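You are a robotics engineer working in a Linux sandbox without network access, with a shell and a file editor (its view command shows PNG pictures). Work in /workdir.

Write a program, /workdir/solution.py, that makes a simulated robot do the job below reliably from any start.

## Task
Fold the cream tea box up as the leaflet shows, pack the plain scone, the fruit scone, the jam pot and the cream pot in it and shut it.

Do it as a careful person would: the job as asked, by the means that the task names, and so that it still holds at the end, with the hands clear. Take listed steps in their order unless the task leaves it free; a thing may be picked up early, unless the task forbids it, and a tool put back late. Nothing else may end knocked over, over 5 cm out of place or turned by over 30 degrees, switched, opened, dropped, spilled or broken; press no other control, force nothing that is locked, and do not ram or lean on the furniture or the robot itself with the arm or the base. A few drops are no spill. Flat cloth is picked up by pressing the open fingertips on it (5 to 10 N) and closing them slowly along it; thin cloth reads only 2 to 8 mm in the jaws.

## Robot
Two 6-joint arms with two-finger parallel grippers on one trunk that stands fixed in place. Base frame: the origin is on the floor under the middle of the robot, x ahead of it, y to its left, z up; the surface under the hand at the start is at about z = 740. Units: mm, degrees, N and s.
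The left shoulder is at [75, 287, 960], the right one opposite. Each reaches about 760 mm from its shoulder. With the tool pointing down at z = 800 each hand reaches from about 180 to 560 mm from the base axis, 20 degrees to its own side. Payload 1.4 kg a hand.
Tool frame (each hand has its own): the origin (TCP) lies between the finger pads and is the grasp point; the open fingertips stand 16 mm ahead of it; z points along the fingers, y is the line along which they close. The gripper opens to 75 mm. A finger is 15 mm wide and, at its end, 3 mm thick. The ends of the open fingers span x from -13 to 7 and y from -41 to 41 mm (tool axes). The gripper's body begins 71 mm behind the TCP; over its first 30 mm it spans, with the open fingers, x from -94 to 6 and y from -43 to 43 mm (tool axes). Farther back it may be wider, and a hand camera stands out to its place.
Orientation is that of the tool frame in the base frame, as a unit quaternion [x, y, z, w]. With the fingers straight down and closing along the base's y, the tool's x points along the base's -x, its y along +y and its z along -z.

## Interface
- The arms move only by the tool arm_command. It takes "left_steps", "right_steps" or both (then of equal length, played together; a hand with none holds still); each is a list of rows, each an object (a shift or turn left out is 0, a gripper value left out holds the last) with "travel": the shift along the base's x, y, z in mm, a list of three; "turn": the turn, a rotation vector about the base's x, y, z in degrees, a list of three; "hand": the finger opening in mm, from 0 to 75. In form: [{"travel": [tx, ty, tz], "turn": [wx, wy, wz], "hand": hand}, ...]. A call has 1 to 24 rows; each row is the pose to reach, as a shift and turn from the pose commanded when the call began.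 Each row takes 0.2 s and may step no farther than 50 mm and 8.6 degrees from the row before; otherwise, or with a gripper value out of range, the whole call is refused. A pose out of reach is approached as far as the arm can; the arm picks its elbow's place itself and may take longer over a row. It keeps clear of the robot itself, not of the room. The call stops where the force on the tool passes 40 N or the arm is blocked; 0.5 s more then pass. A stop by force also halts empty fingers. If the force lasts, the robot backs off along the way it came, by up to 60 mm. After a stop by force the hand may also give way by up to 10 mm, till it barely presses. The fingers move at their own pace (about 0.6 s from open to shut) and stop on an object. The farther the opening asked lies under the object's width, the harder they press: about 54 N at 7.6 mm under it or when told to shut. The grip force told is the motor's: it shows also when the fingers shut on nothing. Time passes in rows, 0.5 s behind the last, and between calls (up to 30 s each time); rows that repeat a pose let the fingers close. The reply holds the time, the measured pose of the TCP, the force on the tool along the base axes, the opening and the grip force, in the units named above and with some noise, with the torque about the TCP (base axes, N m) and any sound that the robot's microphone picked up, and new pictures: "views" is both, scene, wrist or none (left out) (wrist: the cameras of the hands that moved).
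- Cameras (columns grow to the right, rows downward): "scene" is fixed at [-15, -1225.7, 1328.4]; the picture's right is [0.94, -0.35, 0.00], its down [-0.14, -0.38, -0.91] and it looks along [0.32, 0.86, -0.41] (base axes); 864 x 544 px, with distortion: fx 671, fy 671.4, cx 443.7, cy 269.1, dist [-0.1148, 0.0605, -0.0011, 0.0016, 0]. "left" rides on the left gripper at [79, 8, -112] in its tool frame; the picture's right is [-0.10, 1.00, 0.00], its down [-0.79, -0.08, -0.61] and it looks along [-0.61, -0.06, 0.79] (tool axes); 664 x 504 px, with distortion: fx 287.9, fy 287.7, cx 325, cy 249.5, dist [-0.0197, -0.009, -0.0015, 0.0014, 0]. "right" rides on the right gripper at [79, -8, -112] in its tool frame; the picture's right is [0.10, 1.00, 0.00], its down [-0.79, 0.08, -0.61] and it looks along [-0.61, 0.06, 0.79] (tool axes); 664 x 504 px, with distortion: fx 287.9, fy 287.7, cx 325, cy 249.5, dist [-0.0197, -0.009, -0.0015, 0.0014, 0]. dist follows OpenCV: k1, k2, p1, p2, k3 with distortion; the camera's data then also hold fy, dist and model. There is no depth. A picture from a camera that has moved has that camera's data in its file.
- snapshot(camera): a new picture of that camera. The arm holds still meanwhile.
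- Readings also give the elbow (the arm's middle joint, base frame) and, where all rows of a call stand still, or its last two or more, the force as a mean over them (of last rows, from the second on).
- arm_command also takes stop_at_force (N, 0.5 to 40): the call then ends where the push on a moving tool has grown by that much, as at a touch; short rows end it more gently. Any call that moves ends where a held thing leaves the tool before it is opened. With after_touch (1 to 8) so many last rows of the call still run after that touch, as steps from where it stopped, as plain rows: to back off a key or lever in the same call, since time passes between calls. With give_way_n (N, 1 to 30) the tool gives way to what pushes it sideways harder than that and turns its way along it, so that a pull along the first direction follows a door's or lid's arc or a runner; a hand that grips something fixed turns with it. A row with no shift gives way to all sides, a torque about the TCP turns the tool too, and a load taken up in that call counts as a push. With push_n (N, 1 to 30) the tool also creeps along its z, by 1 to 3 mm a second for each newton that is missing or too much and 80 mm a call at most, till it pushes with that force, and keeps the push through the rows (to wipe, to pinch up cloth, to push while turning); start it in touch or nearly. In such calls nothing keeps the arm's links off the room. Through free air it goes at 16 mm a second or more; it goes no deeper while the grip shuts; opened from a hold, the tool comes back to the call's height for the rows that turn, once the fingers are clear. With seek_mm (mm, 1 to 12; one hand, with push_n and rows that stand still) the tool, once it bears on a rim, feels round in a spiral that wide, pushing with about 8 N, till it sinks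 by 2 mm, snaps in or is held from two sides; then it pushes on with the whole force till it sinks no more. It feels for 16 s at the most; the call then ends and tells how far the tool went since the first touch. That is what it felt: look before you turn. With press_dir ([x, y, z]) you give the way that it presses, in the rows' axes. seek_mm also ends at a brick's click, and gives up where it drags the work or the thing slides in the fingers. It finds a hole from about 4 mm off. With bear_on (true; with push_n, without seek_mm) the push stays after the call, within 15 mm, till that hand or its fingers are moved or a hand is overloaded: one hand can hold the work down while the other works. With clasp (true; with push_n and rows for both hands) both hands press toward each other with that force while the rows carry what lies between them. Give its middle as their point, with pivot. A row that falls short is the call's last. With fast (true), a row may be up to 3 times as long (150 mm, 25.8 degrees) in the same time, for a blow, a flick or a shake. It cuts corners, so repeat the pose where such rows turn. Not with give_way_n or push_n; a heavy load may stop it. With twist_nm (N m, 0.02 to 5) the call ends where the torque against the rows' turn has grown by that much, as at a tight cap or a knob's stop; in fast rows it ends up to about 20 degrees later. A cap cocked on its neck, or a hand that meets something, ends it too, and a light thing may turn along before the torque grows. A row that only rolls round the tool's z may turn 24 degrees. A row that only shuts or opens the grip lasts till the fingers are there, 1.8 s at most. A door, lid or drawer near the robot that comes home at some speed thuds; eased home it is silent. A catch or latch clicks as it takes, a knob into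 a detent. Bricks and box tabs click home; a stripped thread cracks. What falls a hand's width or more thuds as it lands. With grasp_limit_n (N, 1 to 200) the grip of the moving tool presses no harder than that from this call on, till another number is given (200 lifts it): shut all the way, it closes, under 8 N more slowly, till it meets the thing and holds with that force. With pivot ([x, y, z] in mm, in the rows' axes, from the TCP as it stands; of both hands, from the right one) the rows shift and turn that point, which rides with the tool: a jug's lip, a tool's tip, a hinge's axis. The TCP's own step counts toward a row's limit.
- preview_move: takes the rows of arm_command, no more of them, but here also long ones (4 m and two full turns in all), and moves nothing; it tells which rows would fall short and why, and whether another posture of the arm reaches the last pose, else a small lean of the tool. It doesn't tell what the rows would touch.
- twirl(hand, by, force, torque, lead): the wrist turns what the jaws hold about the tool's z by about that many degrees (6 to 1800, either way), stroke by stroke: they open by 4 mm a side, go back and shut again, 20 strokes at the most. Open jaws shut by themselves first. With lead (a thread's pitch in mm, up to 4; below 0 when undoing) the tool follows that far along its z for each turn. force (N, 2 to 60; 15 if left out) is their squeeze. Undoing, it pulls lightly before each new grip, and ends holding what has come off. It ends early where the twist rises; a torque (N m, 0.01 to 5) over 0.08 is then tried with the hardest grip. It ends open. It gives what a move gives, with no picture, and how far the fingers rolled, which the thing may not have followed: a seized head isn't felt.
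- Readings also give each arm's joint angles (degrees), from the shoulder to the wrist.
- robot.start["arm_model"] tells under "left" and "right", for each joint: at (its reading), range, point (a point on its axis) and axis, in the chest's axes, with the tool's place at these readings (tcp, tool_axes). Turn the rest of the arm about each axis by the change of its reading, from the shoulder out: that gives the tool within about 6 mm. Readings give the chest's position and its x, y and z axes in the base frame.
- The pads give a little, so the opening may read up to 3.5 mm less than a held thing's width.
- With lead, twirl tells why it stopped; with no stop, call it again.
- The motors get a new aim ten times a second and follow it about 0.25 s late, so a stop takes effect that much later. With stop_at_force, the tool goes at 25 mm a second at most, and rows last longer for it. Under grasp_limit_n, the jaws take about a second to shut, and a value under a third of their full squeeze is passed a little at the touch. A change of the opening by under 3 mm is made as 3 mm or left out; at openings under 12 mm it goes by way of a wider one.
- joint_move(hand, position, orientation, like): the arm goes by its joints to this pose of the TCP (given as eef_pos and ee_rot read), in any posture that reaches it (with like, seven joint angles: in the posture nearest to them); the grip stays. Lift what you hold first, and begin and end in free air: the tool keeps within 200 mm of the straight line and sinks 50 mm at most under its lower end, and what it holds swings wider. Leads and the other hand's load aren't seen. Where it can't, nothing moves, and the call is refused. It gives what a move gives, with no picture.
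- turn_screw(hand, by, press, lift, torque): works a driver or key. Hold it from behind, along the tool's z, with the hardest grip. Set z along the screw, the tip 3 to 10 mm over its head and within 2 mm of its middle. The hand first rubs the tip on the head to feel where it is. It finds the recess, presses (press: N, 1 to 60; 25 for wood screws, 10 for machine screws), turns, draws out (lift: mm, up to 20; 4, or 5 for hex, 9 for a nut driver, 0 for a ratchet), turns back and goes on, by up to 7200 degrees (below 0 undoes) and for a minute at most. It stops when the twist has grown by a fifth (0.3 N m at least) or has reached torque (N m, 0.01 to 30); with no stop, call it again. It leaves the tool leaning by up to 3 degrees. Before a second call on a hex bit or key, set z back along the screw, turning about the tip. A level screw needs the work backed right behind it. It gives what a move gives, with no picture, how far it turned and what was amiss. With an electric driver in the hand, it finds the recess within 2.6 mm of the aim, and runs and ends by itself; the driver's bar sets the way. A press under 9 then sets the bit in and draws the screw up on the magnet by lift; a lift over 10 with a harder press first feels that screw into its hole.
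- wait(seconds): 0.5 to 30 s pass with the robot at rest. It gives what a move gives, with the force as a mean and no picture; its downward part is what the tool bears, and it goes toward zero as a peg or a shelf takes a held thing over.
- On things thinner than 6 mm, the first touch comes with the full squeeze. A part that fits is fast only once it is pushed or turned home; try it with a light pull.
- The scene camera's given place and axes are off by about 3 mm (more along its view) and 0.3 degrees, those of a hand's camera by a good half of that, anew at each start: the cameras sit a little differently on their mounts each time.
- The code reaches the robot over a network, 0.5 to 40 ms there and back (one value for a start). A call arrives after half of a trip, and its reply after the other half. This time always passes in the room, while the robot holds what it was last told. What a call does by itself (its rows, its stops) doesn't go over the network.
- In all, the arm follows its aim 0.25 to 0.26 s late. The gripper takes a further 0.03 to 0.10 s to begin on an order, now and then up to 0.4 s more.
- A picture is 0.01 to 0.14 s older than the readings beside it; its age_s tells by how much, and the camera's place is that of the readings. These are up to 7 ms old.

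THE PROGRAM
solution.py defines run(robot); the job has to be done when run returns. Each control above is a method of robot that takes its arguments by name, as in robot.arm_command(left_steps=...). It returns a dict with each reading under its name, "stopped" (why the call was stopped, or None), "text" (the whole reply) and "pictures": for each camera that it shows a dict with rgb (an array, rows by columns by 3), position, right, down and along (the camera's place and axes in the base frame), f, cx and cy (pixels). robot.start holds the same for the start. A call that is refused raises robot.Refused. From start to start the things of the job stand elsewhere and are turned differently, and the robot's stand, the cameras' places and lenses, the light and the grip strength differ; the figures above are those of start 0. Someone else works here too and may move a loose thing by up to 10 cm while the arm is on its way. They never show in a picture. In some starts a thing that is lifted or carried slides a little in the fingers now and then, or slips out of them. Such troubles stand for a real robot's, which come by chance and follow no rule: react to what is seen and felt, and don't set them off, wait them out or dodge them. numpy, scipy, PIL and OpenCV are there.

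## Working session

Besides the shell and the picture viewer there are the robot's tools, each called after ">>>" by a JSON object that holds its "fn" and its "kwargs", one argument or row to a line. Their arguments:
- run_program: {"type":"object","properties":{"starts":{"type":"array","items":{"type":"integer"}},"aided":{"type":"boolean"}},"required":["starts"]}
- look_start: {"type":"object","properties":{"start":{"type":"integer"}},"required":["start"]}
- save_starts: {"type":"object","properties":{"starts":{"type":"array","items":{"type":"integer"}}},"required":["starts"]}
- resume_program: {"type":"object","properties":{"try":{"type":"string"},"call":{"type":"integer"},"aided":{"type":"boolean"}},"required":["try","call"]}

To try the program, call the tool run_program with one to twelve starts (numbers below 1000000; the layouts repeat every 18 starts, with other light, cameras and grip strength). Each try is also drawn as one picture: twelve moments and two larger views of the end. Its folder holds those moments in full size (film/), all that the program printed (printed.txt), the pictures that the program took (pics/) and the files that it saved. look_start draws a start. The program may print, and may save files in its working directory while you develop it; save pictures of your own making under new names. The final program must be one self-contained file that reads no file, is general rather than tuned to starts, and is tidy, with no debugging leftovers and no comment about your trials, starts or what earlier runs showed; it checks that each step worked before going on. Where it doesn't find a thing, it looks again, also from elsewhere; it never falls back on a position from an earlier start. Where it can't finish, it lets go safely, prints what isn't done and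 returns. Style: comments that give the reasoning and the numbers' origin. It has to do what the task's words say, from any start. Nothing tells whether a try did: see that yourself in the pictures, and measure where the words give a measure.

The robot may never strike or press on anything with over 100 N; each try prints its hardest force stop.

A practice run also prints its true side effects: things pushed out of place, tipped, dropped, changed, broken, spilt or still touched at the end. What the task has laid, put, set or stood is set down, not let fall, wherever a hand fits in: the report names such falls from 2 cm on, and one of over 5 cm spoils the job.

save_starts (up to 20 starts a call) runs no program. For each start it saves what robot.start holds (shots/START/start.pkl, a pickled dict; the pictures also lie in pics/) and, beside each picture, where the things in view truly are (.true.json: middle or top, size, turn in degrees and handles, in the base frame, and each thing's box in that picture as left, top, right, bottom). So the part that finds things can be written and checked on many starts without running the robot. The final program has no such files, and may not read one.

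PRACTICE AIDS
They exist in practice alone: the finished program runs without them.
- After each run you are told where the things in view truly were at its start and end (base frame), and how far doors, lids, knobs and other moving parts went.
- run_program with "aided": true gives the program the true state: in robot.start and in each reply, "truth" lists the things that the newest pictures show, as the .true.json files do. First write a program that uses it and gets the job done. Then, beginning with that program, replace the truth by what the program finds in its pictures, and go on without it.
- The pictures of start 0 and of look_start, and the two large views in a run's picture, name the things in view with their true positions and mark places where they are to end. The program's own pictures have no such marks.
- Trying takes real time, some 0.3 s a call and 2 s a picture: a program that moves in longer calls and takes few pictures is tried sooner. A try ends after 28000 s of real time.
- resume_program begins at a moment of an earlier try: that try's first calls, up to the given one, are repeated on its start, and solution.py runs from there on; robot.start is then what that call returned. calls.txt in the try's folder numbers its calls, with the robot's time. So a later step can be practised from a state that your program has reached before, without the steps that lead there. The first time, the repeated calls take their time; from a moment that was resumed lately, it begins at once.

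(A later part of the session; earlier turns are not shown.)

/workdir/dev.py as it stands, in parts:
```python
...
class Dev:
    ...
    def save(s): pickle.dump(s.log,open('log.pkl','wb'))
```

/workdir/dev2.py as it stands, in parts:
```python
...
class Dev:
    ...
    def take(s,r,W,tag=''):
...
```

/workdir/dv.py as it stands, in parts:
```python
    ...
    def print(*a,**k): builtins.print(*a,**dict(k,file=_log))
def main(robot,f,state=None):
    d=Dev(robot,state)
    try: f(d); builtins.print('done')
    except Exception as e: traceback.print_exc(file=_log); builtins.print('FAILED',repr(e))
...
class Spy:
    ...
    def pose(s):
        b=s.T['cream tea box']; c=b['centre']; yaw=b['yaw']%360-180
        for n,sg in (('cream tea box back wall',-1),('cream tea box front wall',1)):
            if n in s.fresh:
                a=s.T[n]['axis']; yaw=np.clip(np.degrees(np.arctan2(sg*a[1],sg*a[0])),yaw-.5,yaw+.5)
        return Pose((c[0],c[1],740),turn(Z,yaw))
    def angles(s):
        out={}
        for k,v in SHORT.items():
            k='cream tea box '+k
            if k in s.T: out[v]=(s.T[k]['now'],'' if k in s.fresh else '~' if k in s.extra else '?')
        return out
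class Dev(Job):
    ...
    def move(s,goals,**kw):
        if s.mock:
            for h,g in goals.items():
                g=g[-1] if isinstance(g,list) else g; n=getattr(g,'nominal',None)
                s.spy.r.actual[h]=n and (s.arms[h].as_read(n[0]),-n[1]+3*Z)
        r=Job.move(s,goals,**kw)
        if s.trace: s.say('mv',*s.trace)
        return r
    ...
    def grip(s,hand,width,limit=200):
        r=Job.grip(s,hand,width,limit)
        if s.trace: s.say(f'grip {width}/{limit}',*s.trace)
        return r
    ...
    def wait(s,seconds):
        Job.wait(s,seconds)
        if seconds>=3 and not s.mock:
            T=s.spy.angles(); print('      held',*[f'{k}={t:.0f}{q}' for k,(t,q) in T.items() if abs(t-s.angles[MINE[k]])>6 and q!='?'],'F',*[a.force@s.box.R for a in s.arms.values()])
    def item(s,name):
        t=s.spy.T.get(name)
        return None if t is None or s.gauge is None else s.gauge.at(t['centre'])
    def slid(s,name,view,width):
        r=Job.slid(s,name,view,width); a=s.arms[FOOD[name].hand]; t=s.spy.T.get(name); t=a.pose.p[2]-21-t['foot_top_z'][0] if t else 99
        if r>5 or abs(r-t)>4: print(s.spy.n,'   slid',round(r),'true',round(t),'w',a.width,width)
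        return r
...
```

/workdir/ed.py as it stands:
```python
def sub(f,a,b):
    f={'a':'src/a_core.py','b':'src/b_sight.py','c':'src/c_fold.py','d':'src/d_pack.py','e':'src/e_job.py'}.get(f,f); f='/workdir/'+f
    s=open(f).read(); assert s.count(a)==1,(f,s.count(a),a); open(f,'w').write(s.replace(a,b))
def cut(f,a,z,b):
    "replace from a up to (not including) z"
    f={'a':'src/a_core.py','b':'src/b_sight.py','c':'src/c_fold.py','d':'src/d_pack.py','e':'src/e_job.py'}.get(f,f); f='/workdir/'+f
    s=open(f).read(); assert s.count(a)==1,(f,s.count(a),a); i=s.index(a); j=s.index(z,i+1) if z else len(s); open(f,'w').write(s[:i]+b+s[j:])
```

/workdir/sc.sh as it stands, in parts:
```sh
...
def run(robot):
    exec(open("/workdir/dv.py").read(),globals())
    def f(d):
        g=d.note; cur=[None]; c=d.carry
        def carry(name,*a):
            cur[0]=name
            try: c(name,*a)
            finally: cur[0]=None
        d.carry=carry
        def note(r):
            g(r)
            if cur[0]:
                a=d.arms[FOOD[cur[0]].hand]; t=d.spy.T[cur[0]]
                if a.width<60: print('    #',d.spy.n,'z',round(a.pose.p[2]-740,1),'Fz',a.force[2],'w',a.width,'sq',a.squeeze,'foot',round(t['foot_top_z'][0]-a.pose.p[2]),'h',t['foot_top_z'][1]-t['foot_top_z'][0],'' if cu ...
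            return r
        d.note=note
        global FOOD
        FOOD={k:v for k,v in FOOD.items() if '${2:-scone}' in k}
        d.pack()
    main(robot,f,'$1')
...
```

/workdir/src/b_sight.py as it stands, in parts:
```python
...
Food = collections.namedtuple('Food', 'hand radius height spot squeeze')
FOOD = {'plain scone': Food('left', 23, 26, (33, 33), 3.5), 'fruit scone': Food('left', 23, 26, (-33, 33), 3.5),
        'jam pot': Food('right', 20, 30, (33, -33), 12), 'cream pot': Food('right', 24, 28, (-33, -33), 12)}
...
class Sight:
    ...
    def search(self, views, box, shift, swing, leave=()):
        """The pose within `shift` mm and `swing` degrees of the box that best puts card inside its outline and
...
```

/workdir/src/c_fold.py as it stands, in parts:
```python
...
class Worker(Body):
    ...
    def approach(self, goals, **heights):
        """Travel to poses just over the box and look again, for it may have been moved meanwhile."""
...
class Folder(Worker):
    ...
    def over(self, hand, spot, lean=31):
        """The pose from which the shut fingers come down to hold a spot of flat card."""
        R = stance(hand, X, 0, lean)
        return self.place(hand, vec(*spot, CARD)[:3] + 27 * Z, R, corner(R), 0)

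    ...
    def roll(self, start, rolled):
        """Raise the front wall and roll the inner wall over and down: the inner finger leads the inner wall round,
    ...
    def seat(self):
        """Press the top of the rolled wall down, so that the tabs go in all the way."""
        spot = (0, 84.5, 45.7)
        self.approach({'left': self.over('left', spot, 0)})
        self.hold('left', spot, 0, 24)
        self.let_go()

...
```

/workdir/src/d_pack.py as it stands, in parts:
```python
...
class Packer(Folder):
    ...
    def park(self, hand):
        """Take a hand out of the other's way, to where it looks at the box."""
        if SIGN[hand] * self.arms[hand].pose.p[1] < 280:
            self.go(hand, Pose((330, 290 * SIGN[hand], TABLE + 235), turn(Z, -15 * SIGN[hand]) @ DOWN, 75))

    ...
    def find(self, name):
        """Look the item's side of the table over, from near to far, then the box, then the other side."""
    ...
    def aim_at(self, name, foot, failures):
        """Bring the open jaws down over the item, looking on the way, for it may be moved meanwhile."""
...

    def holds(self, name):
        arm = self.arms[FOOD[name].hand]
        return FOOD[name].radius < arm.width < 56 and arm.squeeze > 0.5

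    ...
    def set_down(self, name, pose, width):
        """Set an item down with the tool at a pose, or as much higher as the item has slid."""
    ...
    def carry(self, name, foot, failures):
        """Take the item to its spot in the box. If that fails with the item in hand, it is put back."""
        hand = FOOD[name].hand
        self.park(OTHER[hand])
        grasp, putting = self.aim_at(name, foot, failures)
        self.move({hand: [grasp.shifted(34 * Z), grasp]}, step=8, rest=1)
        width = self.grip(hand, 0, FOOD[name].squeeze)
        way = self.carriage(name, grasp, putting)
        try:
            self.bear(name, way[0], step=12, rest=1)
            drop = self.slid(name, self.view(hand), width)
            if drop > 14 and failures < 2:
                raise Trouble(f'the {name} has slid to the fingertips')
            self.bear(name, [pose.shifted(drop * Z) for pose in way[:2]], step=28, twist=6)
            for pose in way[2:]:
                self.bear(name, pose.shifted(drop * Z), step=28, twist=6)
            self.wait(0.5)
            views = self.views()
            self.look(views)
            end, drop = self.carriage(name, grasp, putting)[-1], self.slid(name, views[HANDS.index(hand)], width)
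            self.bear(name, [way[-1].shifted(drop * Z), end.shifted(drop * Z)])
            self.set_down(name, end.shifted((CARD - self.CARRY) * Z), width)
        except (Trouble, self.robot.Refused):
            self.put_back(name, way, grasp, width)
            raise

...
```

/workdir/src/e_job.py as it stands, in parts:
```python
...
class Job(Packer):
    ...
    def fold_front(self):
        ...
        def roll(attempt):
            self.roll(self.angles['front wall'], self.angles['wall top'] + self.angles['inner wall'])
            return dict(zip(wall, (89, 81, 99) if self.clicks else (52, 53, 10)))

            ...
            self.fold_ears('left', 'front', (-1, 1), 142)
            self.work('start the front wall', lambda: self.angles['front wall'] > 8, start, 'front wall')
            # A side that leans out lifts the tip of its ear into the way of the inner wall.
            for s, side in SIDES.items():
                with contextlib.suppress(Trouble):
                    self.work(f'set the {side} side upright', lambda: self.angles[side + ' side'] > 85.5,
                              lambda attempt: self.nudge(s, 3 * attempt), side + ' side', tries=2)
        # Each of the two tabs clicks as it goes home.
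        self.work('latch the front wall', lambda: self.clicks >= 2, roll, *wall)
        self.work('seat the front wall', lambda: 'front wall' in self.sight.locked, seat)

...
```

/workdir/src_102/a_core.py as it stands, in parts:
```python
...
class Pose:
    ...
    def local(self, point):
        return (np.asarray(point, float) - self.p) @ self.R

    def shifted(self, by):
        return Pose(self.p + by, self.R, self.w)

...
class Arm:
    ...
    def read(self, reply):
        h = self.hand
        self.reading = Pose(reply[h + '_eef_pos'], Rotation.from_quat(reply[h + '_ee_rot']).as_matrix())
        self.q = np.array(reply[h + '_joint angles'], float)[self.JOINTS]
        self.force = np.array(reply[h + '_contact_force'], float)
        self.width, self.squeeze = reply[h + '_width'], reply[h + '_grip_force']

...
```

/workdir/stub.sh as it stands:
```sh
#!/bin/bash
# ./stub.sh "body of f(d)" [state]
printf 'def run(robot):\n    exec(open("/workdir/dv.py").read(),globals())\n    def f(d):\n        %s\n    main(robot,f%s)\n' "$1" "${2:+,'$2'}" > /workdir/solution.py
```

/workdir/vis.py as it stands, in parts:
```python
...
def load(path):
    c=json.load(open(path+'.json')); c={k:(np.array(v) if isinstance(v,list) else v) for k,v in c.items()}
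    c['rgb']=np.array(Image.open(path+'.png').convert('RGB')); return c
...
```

View /tmp/s.png

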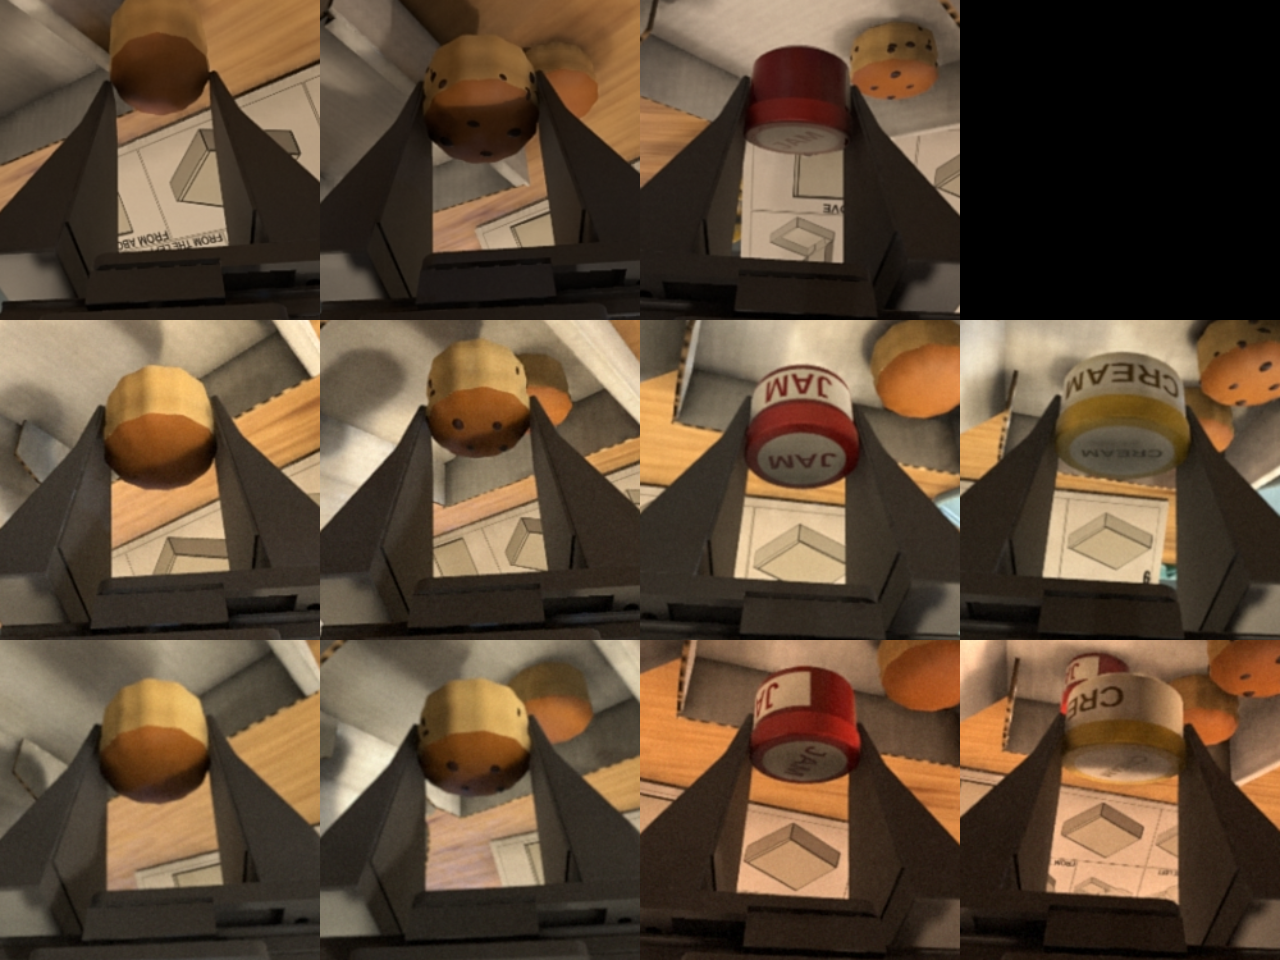

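```bash
cd /workdir && cat > solution.py <<'F'
def run(robot):
    exec(open("/workdir/dv.py").read(),globals())
    def f(d):
        d.wait(4.3); a=d.arms['left']; n=[0]
        for name in ('plain scone','fruit scone'):
            foot=d.find(name); d.park('right')
            for sq,pause in ((3.5,0),(3.5,0),(3.5,0),(3.5,1),(3.5,1),(5,0),(5,0),(3.5,0),(3.5,0),(5,0)):
                grasp,_=d.aim_at(name,foot,0); foot=grasp.p-21*Z
                d.move({'left':[grasp.shifted(34*Z),grasp]},step=8,rest=1)
                rel=lambda:(np.round(a.pose.p[2]-d.spy.T[name]['foot_top_z'][0]-21),a.width,a.squeeze)
                off=a.pose.local(d.item(name))
                w=d.grip('left',0,sq); r0=rel()
                if pause: d.wait(pause)
                r1=rel()
                try: d.move({'left':grasp.shifted(57*Z)},step=12,rest=1,carrying=True)
                except Trouble: pass
                r2=rel(); d.wait(2); r3=rel()
                print('#',name[:5],sq,pause,f'{d.spy.clock:.0f}s','off',off,*['(%d %.1f %.1f)'%r for r in (r0,r1,r2,r3)])
                if d.holds(name): d.set_down(name,grasp,w)
                else: d.grip('left',75)
    main(robot,f,'102_start215')
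F
```

```text
(no output)
```

>>> {"fn": "resume_program", "kwargs": {
  "try": "102_start215",
  "call": 453,
  "aided": true
}}

```text
start 215: the program ran to its end; ended at 1183 s after 313 calls; force stops 0; side effects: none; picture: runs/105_start215/film.png
truly, at the start (base frame, mm): cream tea box middle [371.0, 101.0, 741.0], turned -174.0 degrees; plain scone middle [483.0, 448.0, 760.0], turned 44.0 degrees; cream tea box inside top [371.0, 99.0, 743.0], turned -174.0 degrees; fruit scone middle [419.0, 386.0, 760.0], turned 84.0 degrees; jam pot middle [398.0, -328.0, 760.0], turned 144.0 degrees; cream pot middle [344.0, -401.0, 759.0], turned 144.0 degrees; cream tea box right back ear middle [276.0, -19.0, 741.0], turned to 0.0 degrees (shut 90.0, open 0.0); cream tea box right lid wing middle [296.0, -127.0, 741.0], turned to 0.0 degrees (shut 90.0, open 0.0); cream tea box lid middle [392.0, -115.0, 741.0], turned to 0.0 degrees (shut 90.0, open 0.0); cream tea box back wall middle [381.0, -10.0, 741.0], turned to -0.0 degrees (shut 90.0, open 0.0); cream tea box right side middle [266.0, 90.0, 741.0], turned to 0.0 degrees (shut 90.0, open 0.0); cream tea box lid flap middle [401.0, -215.0, 741.0], turned to 0.0 degrees (shut 90.0, open 0.0); scone tray middle [451.0, 417.0, 745.0], turned 134.0 degrees; cream tea box left lid wing middle [487.0, -108.0, 741.0], turned to 0.0 degrees (shut 90.0, open 0.0); cream tea box left back ear middle [486.0, 1.0, 741.0], turned to 0.0 degrees (shut 90.0, open 0.0); cream tea box inner wall middle [355.0, 260.0, 741.0], turned to 0.0 degrees (shut 90.0, open 0.0)
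truly, at the end (base frame, mm): cream tea box middle [383.0, 86.0, 741.0], turned -180.0 degrees; plain scone middle [473.0, 460.0, 760.0], turned 49.0 degrees; cream tea box inside top [383.0, 85.0, 743.0], turned -180.0 degrees; fruit scone middle [407.0, 399.0, 760.0], turned 94.0 degrees; jam pot middle [396.0, -323.0, 760.0], turned 144.0 degrees; cream pot middle [343.0, -396.0, 759.0], turned 144.0 degrees; scone tray middle [455.0, 409.0, 745.0], turned 133.0 degrees; cream tea box lid flap middle [383.0, -139.0, 914.0], turned to 58.7 degrees (shut 90.0, open 0.0); cream tea box wall top middle [383.0, 172.0, 785.0], turned to 88.5 degrees (shut 90.0, open 0.0); cream tea box front wall middle [383.0, 176.0, 763.0], turned to 89.3 degrees (shut 90.0, open 0.0); preserves tray middle [369.0, -360.0, 745.0], turned 144.0 degrees; cream tea box inner wall middle [383.0, 169.0, 764.0], turned to 90.5 degrees (shut 90.0, open 0.0); cream tea box right lid wing middle [304.0, -79.0, 848.0], turned to 90.2 degrees (shut 90.0, open 0.0); cream tea box lid middle [383.0, -89.0, 835.0], turned to 6.0 degrees (shut 90.0, open 0.0); cream tea box left side middle [467.0, 87.0, 763.0], turned to 90.4 degrees (shut 90.0, open 0.0); cream tea box right side middle [298.0, 86.0, 763.0], turned to 89.1 degrees (shut 90.0, open 0.0)
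truly, parts that move: cream tea box right back ear turns from 90 (shut) to 0 (open) degrees: 0 at the start, 0 to 88.3 on the way, 88.3 at the end; cream tea box right lid wing turns from 90 (shut) to 0 (open) degrees: 0 at the start, 0 to 90.2 on the way, 90.2 at the end; cream tea box lid turns from 90 (shut) to 0 (open) degrees: 0 at the start, 0 to 6 on the way, 6 at the end; cream tea box back wall turns from 90 (shut) to 0 (open) degrees: -0 at the start, -0 to 43.1 on the way, 43.1 at the end; cream tea box right side turns from 90 (shut) to 0 (open) degrees: 0 at the start, 0 to 89.1 on the way, 89.1 at the end; cream tea box lid flap turns from 90 (shut) to 0 (open) degrees: 0 at the start, 0 to 58.7 on the way, 58.7 at the end; cream tea box left lid wing turns from 90 (shut) to 0 (open) degrees: 0 at the start, 0 to 89.5 on the way, 89.5 at the end; cream tea box left back ear turns from 90 (shut) to 0 (open) degrees: 0 at the start, 0 to 0 on the way, 0 at the end
done
```

```bash
cd /workdir && grep "^#\|slid\|Trace\|Trouble" runs/105_start215/log.txt | cut -c1-150
```

```text
# plain 3.5 0 808s off [-3.7 -4.8  7.7] (0 42.8 10.5) (0 42.8 10.5) (0 41.0 4.1) (-1 41.0 4.1)
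# plain 3.5 0 827s off [-3.9 -2.4  7.7] (0 44.6 8.2) (0 44.6 8.2) (0 42.1 3.0) (0 42.1 3.2)
# plain 3.5 0 846s off [-3.6 -4.5  8.2] (0 44.3 8.1) (0 44.3 8.1) (-1 42.1 3.2) (-1 42.1 3.5)
# plain 3.5 1 866s off [-3.4 -3.2  8.4] (-1 43.9 9.3) (-1 42.1 3.0) (0 42.1 3.7) (0 42.1 3.5)
# plain 3.5 1 886s off [-3.9 -4.6  7.7] (-1 42.1 3.0) (-1 42.1 3.0) (-1 42.1 3.3) (-1 42.1 2.8)
# plain 5 0 905s off [-2.9 -3.2  8.6] (0 42.5 3.8) (0 42.5 3.8) (1 38.2 8.0) (1 38.2 8.4)
# plain 5 0 924s off [-3.5 -3.7  8.9] (0 41.0 3.6) (0 41.0 3.6) (0 41.0 4.3) (-1 41.0 3.3)
# plain 3.5 0 943s off [-2.5 -3.7  8.3] (-1 41.8 3.3) (-1 41.8 3.3) (-1 41.8 3.2) (-1 41.8 2.6)
# plain 3.5 0 965s off [-3.1 -4.2  7.7] (-1 49.7 1.5) (-1 49.7 1.5) (9 43.2 2.7) (9 43.2 2.1)
593    slid 6 true 8 w 43.2 49.7
# plain 5 0 984s off [-3.6 -3.2  7.9] (1 40.3 4.7) (1 40.3 4.7) (1 40.3 4.6) (2 40.3 5.2)
# fruit 3.5 0 1006s off [-3.3 -1.7  7.5] (0 44.6 2.7) (0 44.6 2.7) (0 41.4 4.5) (0 41.4 5.3)
# fruit 3.5 0 1024s off [-3.2 -3.   7.6] (0 44.3 8.9) (0 44.3 8.9) (0 42.1 2.9) (0 42.1 3.8)
# fruit 3.5 0 1043s off [-3.4 -2.4  6.6] (-1 44.6 2.6) (-1 44.6 2.6) (-1 41.0 4.8) (-1 41.0 5.1)
# fruit 3.5 1 1063s off [-3.4 -2.4  8.2] (0 44.6 2.8) (0 41.0 4.5) (0 41.0 4.7) (0 41.0 4.4)
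# fruit 3.5 1 1083s off [-2.8 -2.7  7.4] (0 44.6 2.6) (0 41.0 3.7) (-1 41.0 4.9) (-1 41.0 4.6)
# fruit 5 0 1102s off [-2.5 -3.   7.6] (-1 44.3 8.5) (-1 44.3 8.5) (-1 42.1 3.7) (-1 42.1 4.1)
# fruit 5 0 1120s off [-3.  -1.3  7.9] (0 43.9 7.5) (0 43.9 7.5) (0 42.5 3.8) (-1 42.5 3.7)
# fruit 3.5 0 1139s off [-2.5 -3.2  8.2] (1 43.9 7.9) (1 43.9 7.9) (1 42.1 3.1) (1 42.1 3.0)
# fruit 3.5 0 1158s off [-2.  -2.2  7.6] (1 42.1 3.0) (1 42.1 3.0) (1 42.1 3.3) (1 42.1 3.2)
# fruit 5 0 1177s off [-2.5 -2.6  8. ] (1 43.2 3.2) (1 43.2 3.2) (7 38.9 7.2) (7 38.9 6.9)
763    slid 9 true 7 w 38.9 43.2
```

```bash
cd /workdir && python3 - <<'E'
exec(open('/workdir/ed.py').read())
sub('d','''    def holds(self, name):
''','''    def take(self, name):
        """Close the jaws on the item; gives its width. Under a light squeeze they may arrive after the call has ended."""
        arm = self.arms[FOOD[name].hand]
        self.grip(arm.hand, 0, FOOD[name].squeeze)
        for _ in range(5):
            width = arm.width
            self.wait(0.7)
            if abs(arm.width - width) < 0.6:
                break
        return arm.width

    def holds(self, name):
''')
sub('d','''        width = self.grip(hand, 0, FOOD[name].squeeze)
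''','''        width = self.take(name)
''')
E
for r in runs/094_start*/ runs/095_start*/ runs/102_start*/; do echo -n "${r:5:12} "; python3 - $r <<'E'
import sys,re
L=open(sys.argv[1]+'log.txt').read().split('\n'); i=[k for k,l in enumerate(L) if ' ROLL' in l]
if not i: print(); sys.exit()
n0=int(L[i[0]].split()[0]); o=[]
for l in L[i[0]+1:]:
    m=re.match(r' +! (\d+) ',l)
    if m and ('left the tool' in l or 'click' in l or 'FORCE' in l): o.append(f"+{int(m[1])-n0}:"+('row'+re.search(r'in row (\d+)',l)[1] if 'left the tool' in l else 'click'*l.count('click')))
    if ' inspect' in l: o.append(re.search(r'box\[.*?\]',l)[0]+' '+' '.join(re.findall(r'(?:WT|IW)=\S+',l))); break
print(*o)
E
done
```

```text
094_start153 +18:clickclick box[392.4 102.3] WT=81/81 IW=99/98
094_start156 
094_start159 +18:clickclick box[383.4  62.3] WT=81/82 IW=99/97
094_start161 +11:row7 +19:clickclick box[386.5  96.7] WT=81/81 IW=99/98
094_start162 +11:row7 +19:clickclick box[393.4  29.4] WT=82/81 IW=99/98
094_start163 +18:clickclick box[386.6  46.5] WT=82/81 IW=99/98
094_start166 +11:row7 +14:row1 box[396.3  48.2] WT=81/79 IW=99/100
094_start169 +11:row7 +19:clickclick box[362.3  79.8] WT=82/81 IW=99/98
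094_start170 +12:row3 +36:clickclick box[390.7  22.8] WT=82/80 IW=99/99
094_start172 +11:row7 +19:clickclick box[380.8  52.1] WT=82/82 IW=99/97
094_start175 box[394.4  44.2] WT=80/76 IW=98/102
094_start176 +18:clickclick box[378.5 122.4] WT=82/80 IW=99/99
095_start182 +34:clickclick box[377.5  48.1] WT=81/80 IW=99/99
095_start183 box[385.1  75.9] WT=55/76 IW=55/103
095_start184 box[395.1  46. ] WT=55/74 IW=55/105
095_start185 +18:clickclick box[393.    7.7] WT=82/81 IW=100/98
095_start186 +18:clickclick box[381.6  41.2] WT=81/81 IW=99/98
095_start187 +18:clickclick box[360.2  79.8] WT=82/82 IW=99/97
095_start188 +11:row7 +19:clickclick box[390.4  34.3] WT=81/80 IW=99/98
095_start189 +11:row7 +19:clickclick box[392.2 104.1] WT=82/81 IW=100/98
095_start191 +18:clickclick box[386.2  38.6] WT=82/81 IW=100/98
095_start192 box[398.2 -22.3] WT=81/78 IW=99/101
095_start195 +11:row7 +19:clickclick box[388.3  59.6] WT=81/80 IW=99/99
095_start196 +13:row1 +19:clickclick box[381.2  44.8] WT=82/81 IW=99/98
102_start198 +11:row7 +19:clickclick box[390.6  30.1] WT=81/81 IW=99/98
102_start199 +18:clickclick box[378.   40.2] WT=82/82 IW=99/97
102_start200 +13:row1 +19:clickclick box[374.7  45.3] WT=82/81 IW=100/98
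102_start202 +18:clickclick box[393.5  45.8] WT=81/81 IW=99/98
102_start203 +11:row7 +19:clickclick box[383.9   9.8] WT=81/82 IW=99/97
102_start205 +30:clickclick box[365.7  79.4] WT=81/80 IW=99/99
102_start208 +18:clickclick box[387.5  53.9] WT=82/82 IW=99/97
102_start209 +12:row3 +19:clickclick box[389.7  38.7] WT=82/81 IW=99/98
102_start211 +18:clickclick box[392.8  46.4] WT=82/81 IW=99/98
102_start212 +18:clickclick box[381.4 119.3] WT=57/81 IW=56/98
102_start213 +11:row7 box[386.9  61.1] WT=56/74 IW=55/104
102_start215 +11:row7 box[394.9  92.5] WT=54/75 IW=55/104
```

```bash
cd /workdir && ./stub.sh "d.seat(); print('clicks',d.clicks); d.inspect('front wall','wall top','inner wall'); print(d.report(True))" 102_start215
```

```text
(no output)
```

>>> {"fn": "resume_program", "kwargs": {
  "try": "102_start215",
  "call": 197,
  "aided": true
}}

```text
start 215: the program ran to its end; ended at 346 s after 12 calls; force stops 0; side effects: none; picture: runs/106_start215/film.png
truly, at the start (base frame, mm): cream tea box middle [371.0, 101.0, 741.0], turned -174.0 degrees; plain scone middle [483.0, 448.0, 760.0], turned 44.0 degrees; cream tea box inside top [371.0, 99.0, 743.0], turned -174.0 degrees; fruit scone middle [419.0, 386.0, 760.0], turned 84.0 degrees; jam pot middle [398.0, -328.0, 760.0], turned 144.0 degrees; cream pot middle [344.0, -401.0, 759.0], turned 144.0 degrees; cream tea box right back ear middle [276.0, -19.0, 741.0], turned to 0.0 degrees (shut 90.0, open 0.0); cream tea box right lid wing middle [296.0, -127.0, 741.0], turned to 0.0 degrees (shut 90.0, open 0.0); cream tea box lid middle [392.0, -115.0, 741.0], turned to 0.0 degrees (shut 90.0, open 0.0); cream tea box back wall middle [381.0, -10.0, 741.0], turned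 to -0.0 degrees (shut 90.0, open 0.0); cream tea box right side middle [266.0, 90.0, 741.0], turned to 0.0 degrees (shut 90.0, open 0.0); cream tea box lid flap middle [401.0, -215.0, 741.0], turned to 0.0 degrees (shut 90.0, open 0.0); scone tray middle [451.0, 417.0, 745.0], turned 134.0 degrees; cream tea box left lid wing middle [487.0, -108.0, 741.0], turned to 0.0 degrees (shut 90.0, open 0.0); cream tea box left back ear middle [486.0, 1.0, 741.0], turned to 0.0 degrees (shut 90.0, open 0.0); cream tea box inner wall middle [355.0, 260.0, 741.0], turned to 0.0 degrees (shut 90.0, open 0.0)
truly, at the end (base frame, mm): cream tea box middle [395.0, 91.0, 741.0], turned 180.0 degrees; plain scone middle [483.0, 448.0, 760.0], turned 44.0 degrees; cream tea box inside top [395.0, 89.0, 743.0], turned 180.0 degrees; fruit scone middle [419.0, 386.0, 760.0], turned 84.0 degrees; jam pot middle [398.0, -328.0, 760.0], turned 144.0 degrees; cream pot middle [344.0, -401.0, 759.0], turned 144.0 degrees; cream tea box wall top middle [395.0, 177.0, 785.0], turned to 88.9 degrees (shut 90.0, open 0.0); cream tea box right front ear middle [338.0, 177.0, 763.0], turned to 89.5 degrees (shut 90.0, open 0.0); cream tea box front wall middle [395.0, 180.0, 763.0], turned to 89.3 degrees (shut 90.0, open 0.0); cream tea box right back ear middle [303.0, -18.0, 763.0], turned to -16.1 degrees (shut 90.0, open 0.0); cream tea box inner wall middle [395.0, 173.0, 763.0], turned to 90.1 degrees (shut 90.0, open 0.0); cream tea box back wall middle [394.0, -20.0, 742.0], turned to 1.3 degrees (shut 90.0, open 0.0); cream tea box right side middle [311.0, 91.0, 763.0], turned to 89.3 degrees (shut 90.0, open 0.0); cream tea box left back ear middle [485.0, -19.0, 763.0], turned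 to -14.5 degrees (shut 90.0, open 0.0); cream tea box lid middle [394.0, -125.0, 742.0], turned to -1.6 degrees (shut 90.0, open 0.0); cream tea box right lid wing middle [298.0, -128.0, 742.0], turned to 1.3 degrees (shut 90.0, open 0.0)
truly, parts that move: cream tea box right back ear turns from 90 (shut) to 0 (open) degrees: 0 at the start, -35 to 1.7 on the way, -16.1 at the end; cream tea box right lid wing turns from 90 (shut) to 0 (open) degrees: 0 at the start, 0 to 3.3 on the way, 1.3 at the end; cream tea box lid turns from 90 (shut) to 0 (open) degrees: 0 at the start, -1.6 to 0 on the way, -1.6 at the end; cream tea box back wall turns from 90 (shut) to 0 (open) degrees: -0 at the start, -0 to 16.3 on the way, 1.3 at the end; cream tea box right side turns from 90 (shut) to 0 (open) degrees: 0 at the start, 0 to 148.2 on the way, 89.3 at the end; cream tea box lid flap turns from 90 (shut) to 0 (open) degrees: 0 at the start, 0 to 0 on the way, 0 at the end; cream tea box left lid wing turns from 90 (shut) to 0 (open) degrees: 0 at the start, 0 to 0.1 on the way, 0.1 at the end; cream tea box left back ear turns from 90 (shut) to 0 (open) degrees: 0 at the start, -31.3 to 0.7 on the way, -14.5 at the end
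done
```

```bash
cd /workdir && cut -c1-220 runs/106_start215/log.txt; python3 lg.py 095_start184 130 300 | cut -c1-1200
```

```text
resumed inspect 333.8 333.9
197 334s SEAT
201 338s    approach  [85 84] box[394.6  92.3] -0.3 err[-0.1 -0.8] -0.2 RS=90/89 LS=89/88 RFE=85/90 LFE=85/90 RBE=-15/-16 LBE=-15/-14 FW=89/90 WT=56/75 IW=56/104 LW=6/0?
   ! 202 arm_command ['heard: click, click']
clicks 2
209 346s    inspect  [89 89] box[394.3  92.5] -0.2 err[-0.4 -0.5] -0.1 RFE=84/90 WT=82/89 IW=99/90
box[394.3  92.5] -0.2 err[-0.4 -0.5] -0.1 RS=90/89 LS=90/89? RFE=84/90 LFE=86/90 RBE=-14/-16 LBE=-14/-14 FW=90/89 WT=82/89 IW=99/90 LW=5/0?
131 i [94 94] (396,43) -0.0 RS=87/88 RFE=-16/-15 RBE=-15/-15 | 131 EARS left [-1, 1] 142 | 135 a [93 69] (395,43) 0.0 RBE=-18/-15 | held RFE=141 | held LS=78 RFE=83 LFE=145 | 151 i [91 86] (395,43) -0.0 RS=82/82 LS=80/78? RFE=84/83 LFE=86/86 RBE=-14/-15 | 151 TIP right -1 -62 33 | held RS=89 FW=33 | 170 i [93 85] (394,45) 0.2 RS=88/88 FW=12/12 | 170 NUDGE 1 0 | 184 i [93 84] (395,45) 0.2 LS=88/87? | 184 ROLL 12 3 | 188 a [85 68] (395,45) 0.0 RBE=-17/-15 LBE=-15/-13 | 227 i [93 86] box[395.1 46 ] 0.1 RFE=80/90 LFE=78/90 RBE=-14/-15 FW=91/90 WT=55/74 IW=55/105 | 227 ROLL 91 110 | 231 a [92 48] (395,46) 0.1 RFE=85/90 LFE=78/90 RBE=-17/-15 WT=61/74 IW=56/105 LW=6/1? | 267 i [91 86] (395,46) 0.1 RFE=79/90 LFE=75/90 RBE=-14/-15 WT=56/79 IW=55/100 | 267 ROLL 91 111 | 271 a [90 44] (395,46) -0.0 RFE=84/90 LFE=77/90 RBE=-17/-15 FW=88/89 WT=60/79 IW=56/100 | ! 278 ['heard: click, click'] | 291 i [94 89] (395,46) 0.1 RFE=84/90 LFE=74/90 RBE=-14/-15 FW=90/89 WT=82/79 IW=99/100 | 291 SEAT | 295 a [89 90] box[395.2 46 ] -0.1 RFE=85/90 LFE=81/90 WT=84/79
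```

```bash
cd /workdir && python3 - <<'E'
exec(open('/workdir/ed.py').read())
sub('e','''            self.roll(self.angles['front wall'], self.angles['wall top'] + self.angles['inner wall'])
''','''            # A wall that stays up has its tabs at the mouths of their slots, and may need no more than a press.
            if attempt % 2 and self.angles['front wall'] > 85:
                self.seat()
            else:
                self.roll(self.angles['front wall'], self.angles['wall top'] + self.angles['inner wall'])
''')
sub('e','''lambda: self.clicks >= 2, roll, *wall)''','''lambda: self.clicks >= 2, roll, *wall, tries=6)''')
E
grep -B4 -A3 "could not get there" runs/102_start199/log.txt runs/102_start212/log.txt | cut -d/ -f3- | cut -c1-330; python3 - <<'E'
import glob,pickle,numpy as np
W=[]
for r in sorted(glob.glob('/workdir/runs/09[45]_start*')+glob.glob('/workdir/runs/102_start*')):
    n=[int(l.split()[0]) for l in open(r+'/log.txt') if 'RAISE_WALL' in l]
    if n:
        T=pickle.load(open(f'{r}/ck_{n[0]:04d}.pkl','rb'))['T']; W.append([T['cream tea box '+k]['now'] for k in('right lid wing','left lid wing','lid flap','right back ear','left back ear')])
print(np.round(np.sort(np.array(W),0).T).astype(int))
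E
```

```text
log.txt-194 328s SEAT
log.txt-   ! 195 preview_move ['left hand would fall short: row 3, 4 (row 3: the arm would meet the other arm; short by 6.0 mm and 7.0 degrees; no clear posture reaches the last pose from here; it does with the tool turned by [-2.
log.txt-   ! 196 preview_move ['left hand would fall short: row 4, 5, 6 (row 4: the arm would meet the other arm; short by 6.0 mm and 7.0 degrees; no clear posture reaches the last pose from here; it does with the tool turned by [
log.txt-   ! 198 arm_command ['left hand out of reach, approached as far as the arm can: row 17 (row 17: the arm would meet the other arm; short by 4.0 mm and 0.0 degrees)']
log.txt:seat the front wall: the left hand could not get there
log.txt-205 341s    inspect  [89 80] box[378.5  40.8] -3.9 err[ 1.7 -2. ] 0.2 RFE=84/90
log.txt-205 341s SEAT
log.txt-209 345s    approach  [65 81] box[377.9  40.6] -3.9 err[ 1.2 -2.2] 0.2 RFE=85/90
--
log.txt-27 30s    approach  [81 72] box[375.7 120. ] -8.3 err[-0.1 -0.7] 0.4
log.txt-   floor -0.9
log.txt-      held LS=27 BW=8 F [ 0.5  1.3 27.8] [-4.   0.4 -0.4]
log.txt-   ! 41 arm_command ['right hand out of reach, approached as far as the arm can: row 21 (row 21: the arm would meet the other arm; short by 4.0 mm and 0.0 degrees)']
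log.txt:raise the far side: the right hand could not get there
log.txt-50 70s    inspect  [80 86] box[384.2 113.4] -4.7 err[ 0.3 -0.3] -0.0 LS=18/20?
log.txt-50 70s SWEEP far side left 43 146 4
log.txt-50 70s SLIDE [377. 122.]
[[86 90 90 90 90 90 90 90 90 90 90 90 90 90 90 90 90 90 90 90 90 90 90 90
  90 90 90 90 90 90 90 90 90 90 91]
 [88 88 88 88 89 89 89 89 90 90 90 91 91 91 91 91 92 92 92 92 92 93 94 94
  94 94 94 95 96 96 96 97 98 98 98]
 [57 57 57 57 57 58 58 58 58 58 58 58 58 59 59 59 59 59 59 59 60 60 60 60
  60 60 60 60 60 60 60 61 61 61 62]
 [86 86 86 87 87 87 87 88 88 88 88 88 88 88 88 88 88 88 88 88 88 88 88 88
  88 89 89 89 89 89 89 90 90 91 92]
 [93 93 93 94 94 94 94 94 94 94 94 94 94 94 94 94 94 94 94 94 94 94 94 94
  95 95 95 95 95 95 95 95 95 95 96]]
```

```bash
cd /workdir && python3 - <<'E'
exec(open('/workdir/ed.py').read())
sub('c','''        self.approach({'left': self.over('left', spot, 0)})
''','''        self.approach({'left': self.over('left', spot, 0), 'right': self.over('right', (0, -80)).shifted(40 * Z)})
''')
E
ls pics | head -30; ls -t /tmp/*.png | head; grep -rl -i leaflet *.py | head
```

```text
c_fold_070.py
pack_exp.py
v3.py
/tmp/s.png
/tmp/b.png
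/tmp/a.png
/tmp/sheet1.png
/tmp/sheet0.png
safe1.py
safe2.py
```

```bash
cd /workdir && ls -t runs/002*/pics runs/003*/pics 2>/dev/null | head -20; python3 - <<'E'
import cv2,glob
from PIL import Image
im=Image.open('/workdir/start0/pics/000_scene.png'); print(im.size)
fs=sorted(glob.glob('/workdir/runs/002*/pics/*.png')); print(len(fs))
ims=[Image.open(f).convert('RGB').resize((320,243)) for f in fs[:16]]
W=Image.new('RGB',(1280,243*((len(ims)+3)//4)))
for i,m in enumerate(ims): W.paste(m,(320*(i%4),243*(i//4)))
W.save('/tmp/s.png'); print([f.split('/')[-1] for f in fs[:16]])
E
```

```text
runs/003_start0/pics:
000_left.json
000_left.png
000_right.json
000_right.png
000_scene.json
000_scene.png
002_left.json
002_left.png
002_scene.json
002_scene.png
003_left.json
003_left.png
004_left.json
004_left.png
006_left.json
006_left.png
006_scene.json
006_scene.png
007_left.json
(864, 544)
17
['000_left.png', '000_right.png', '000_scene.png', '001_left.png', '001_right.png', '001_scene.png', '002_left.png', '003_left.png', '004_left.png', '005_left.png', '007_left.png', '008_left.png', '009_left.png', '009_right.png', '009_scene.png', '010_right.png']
```

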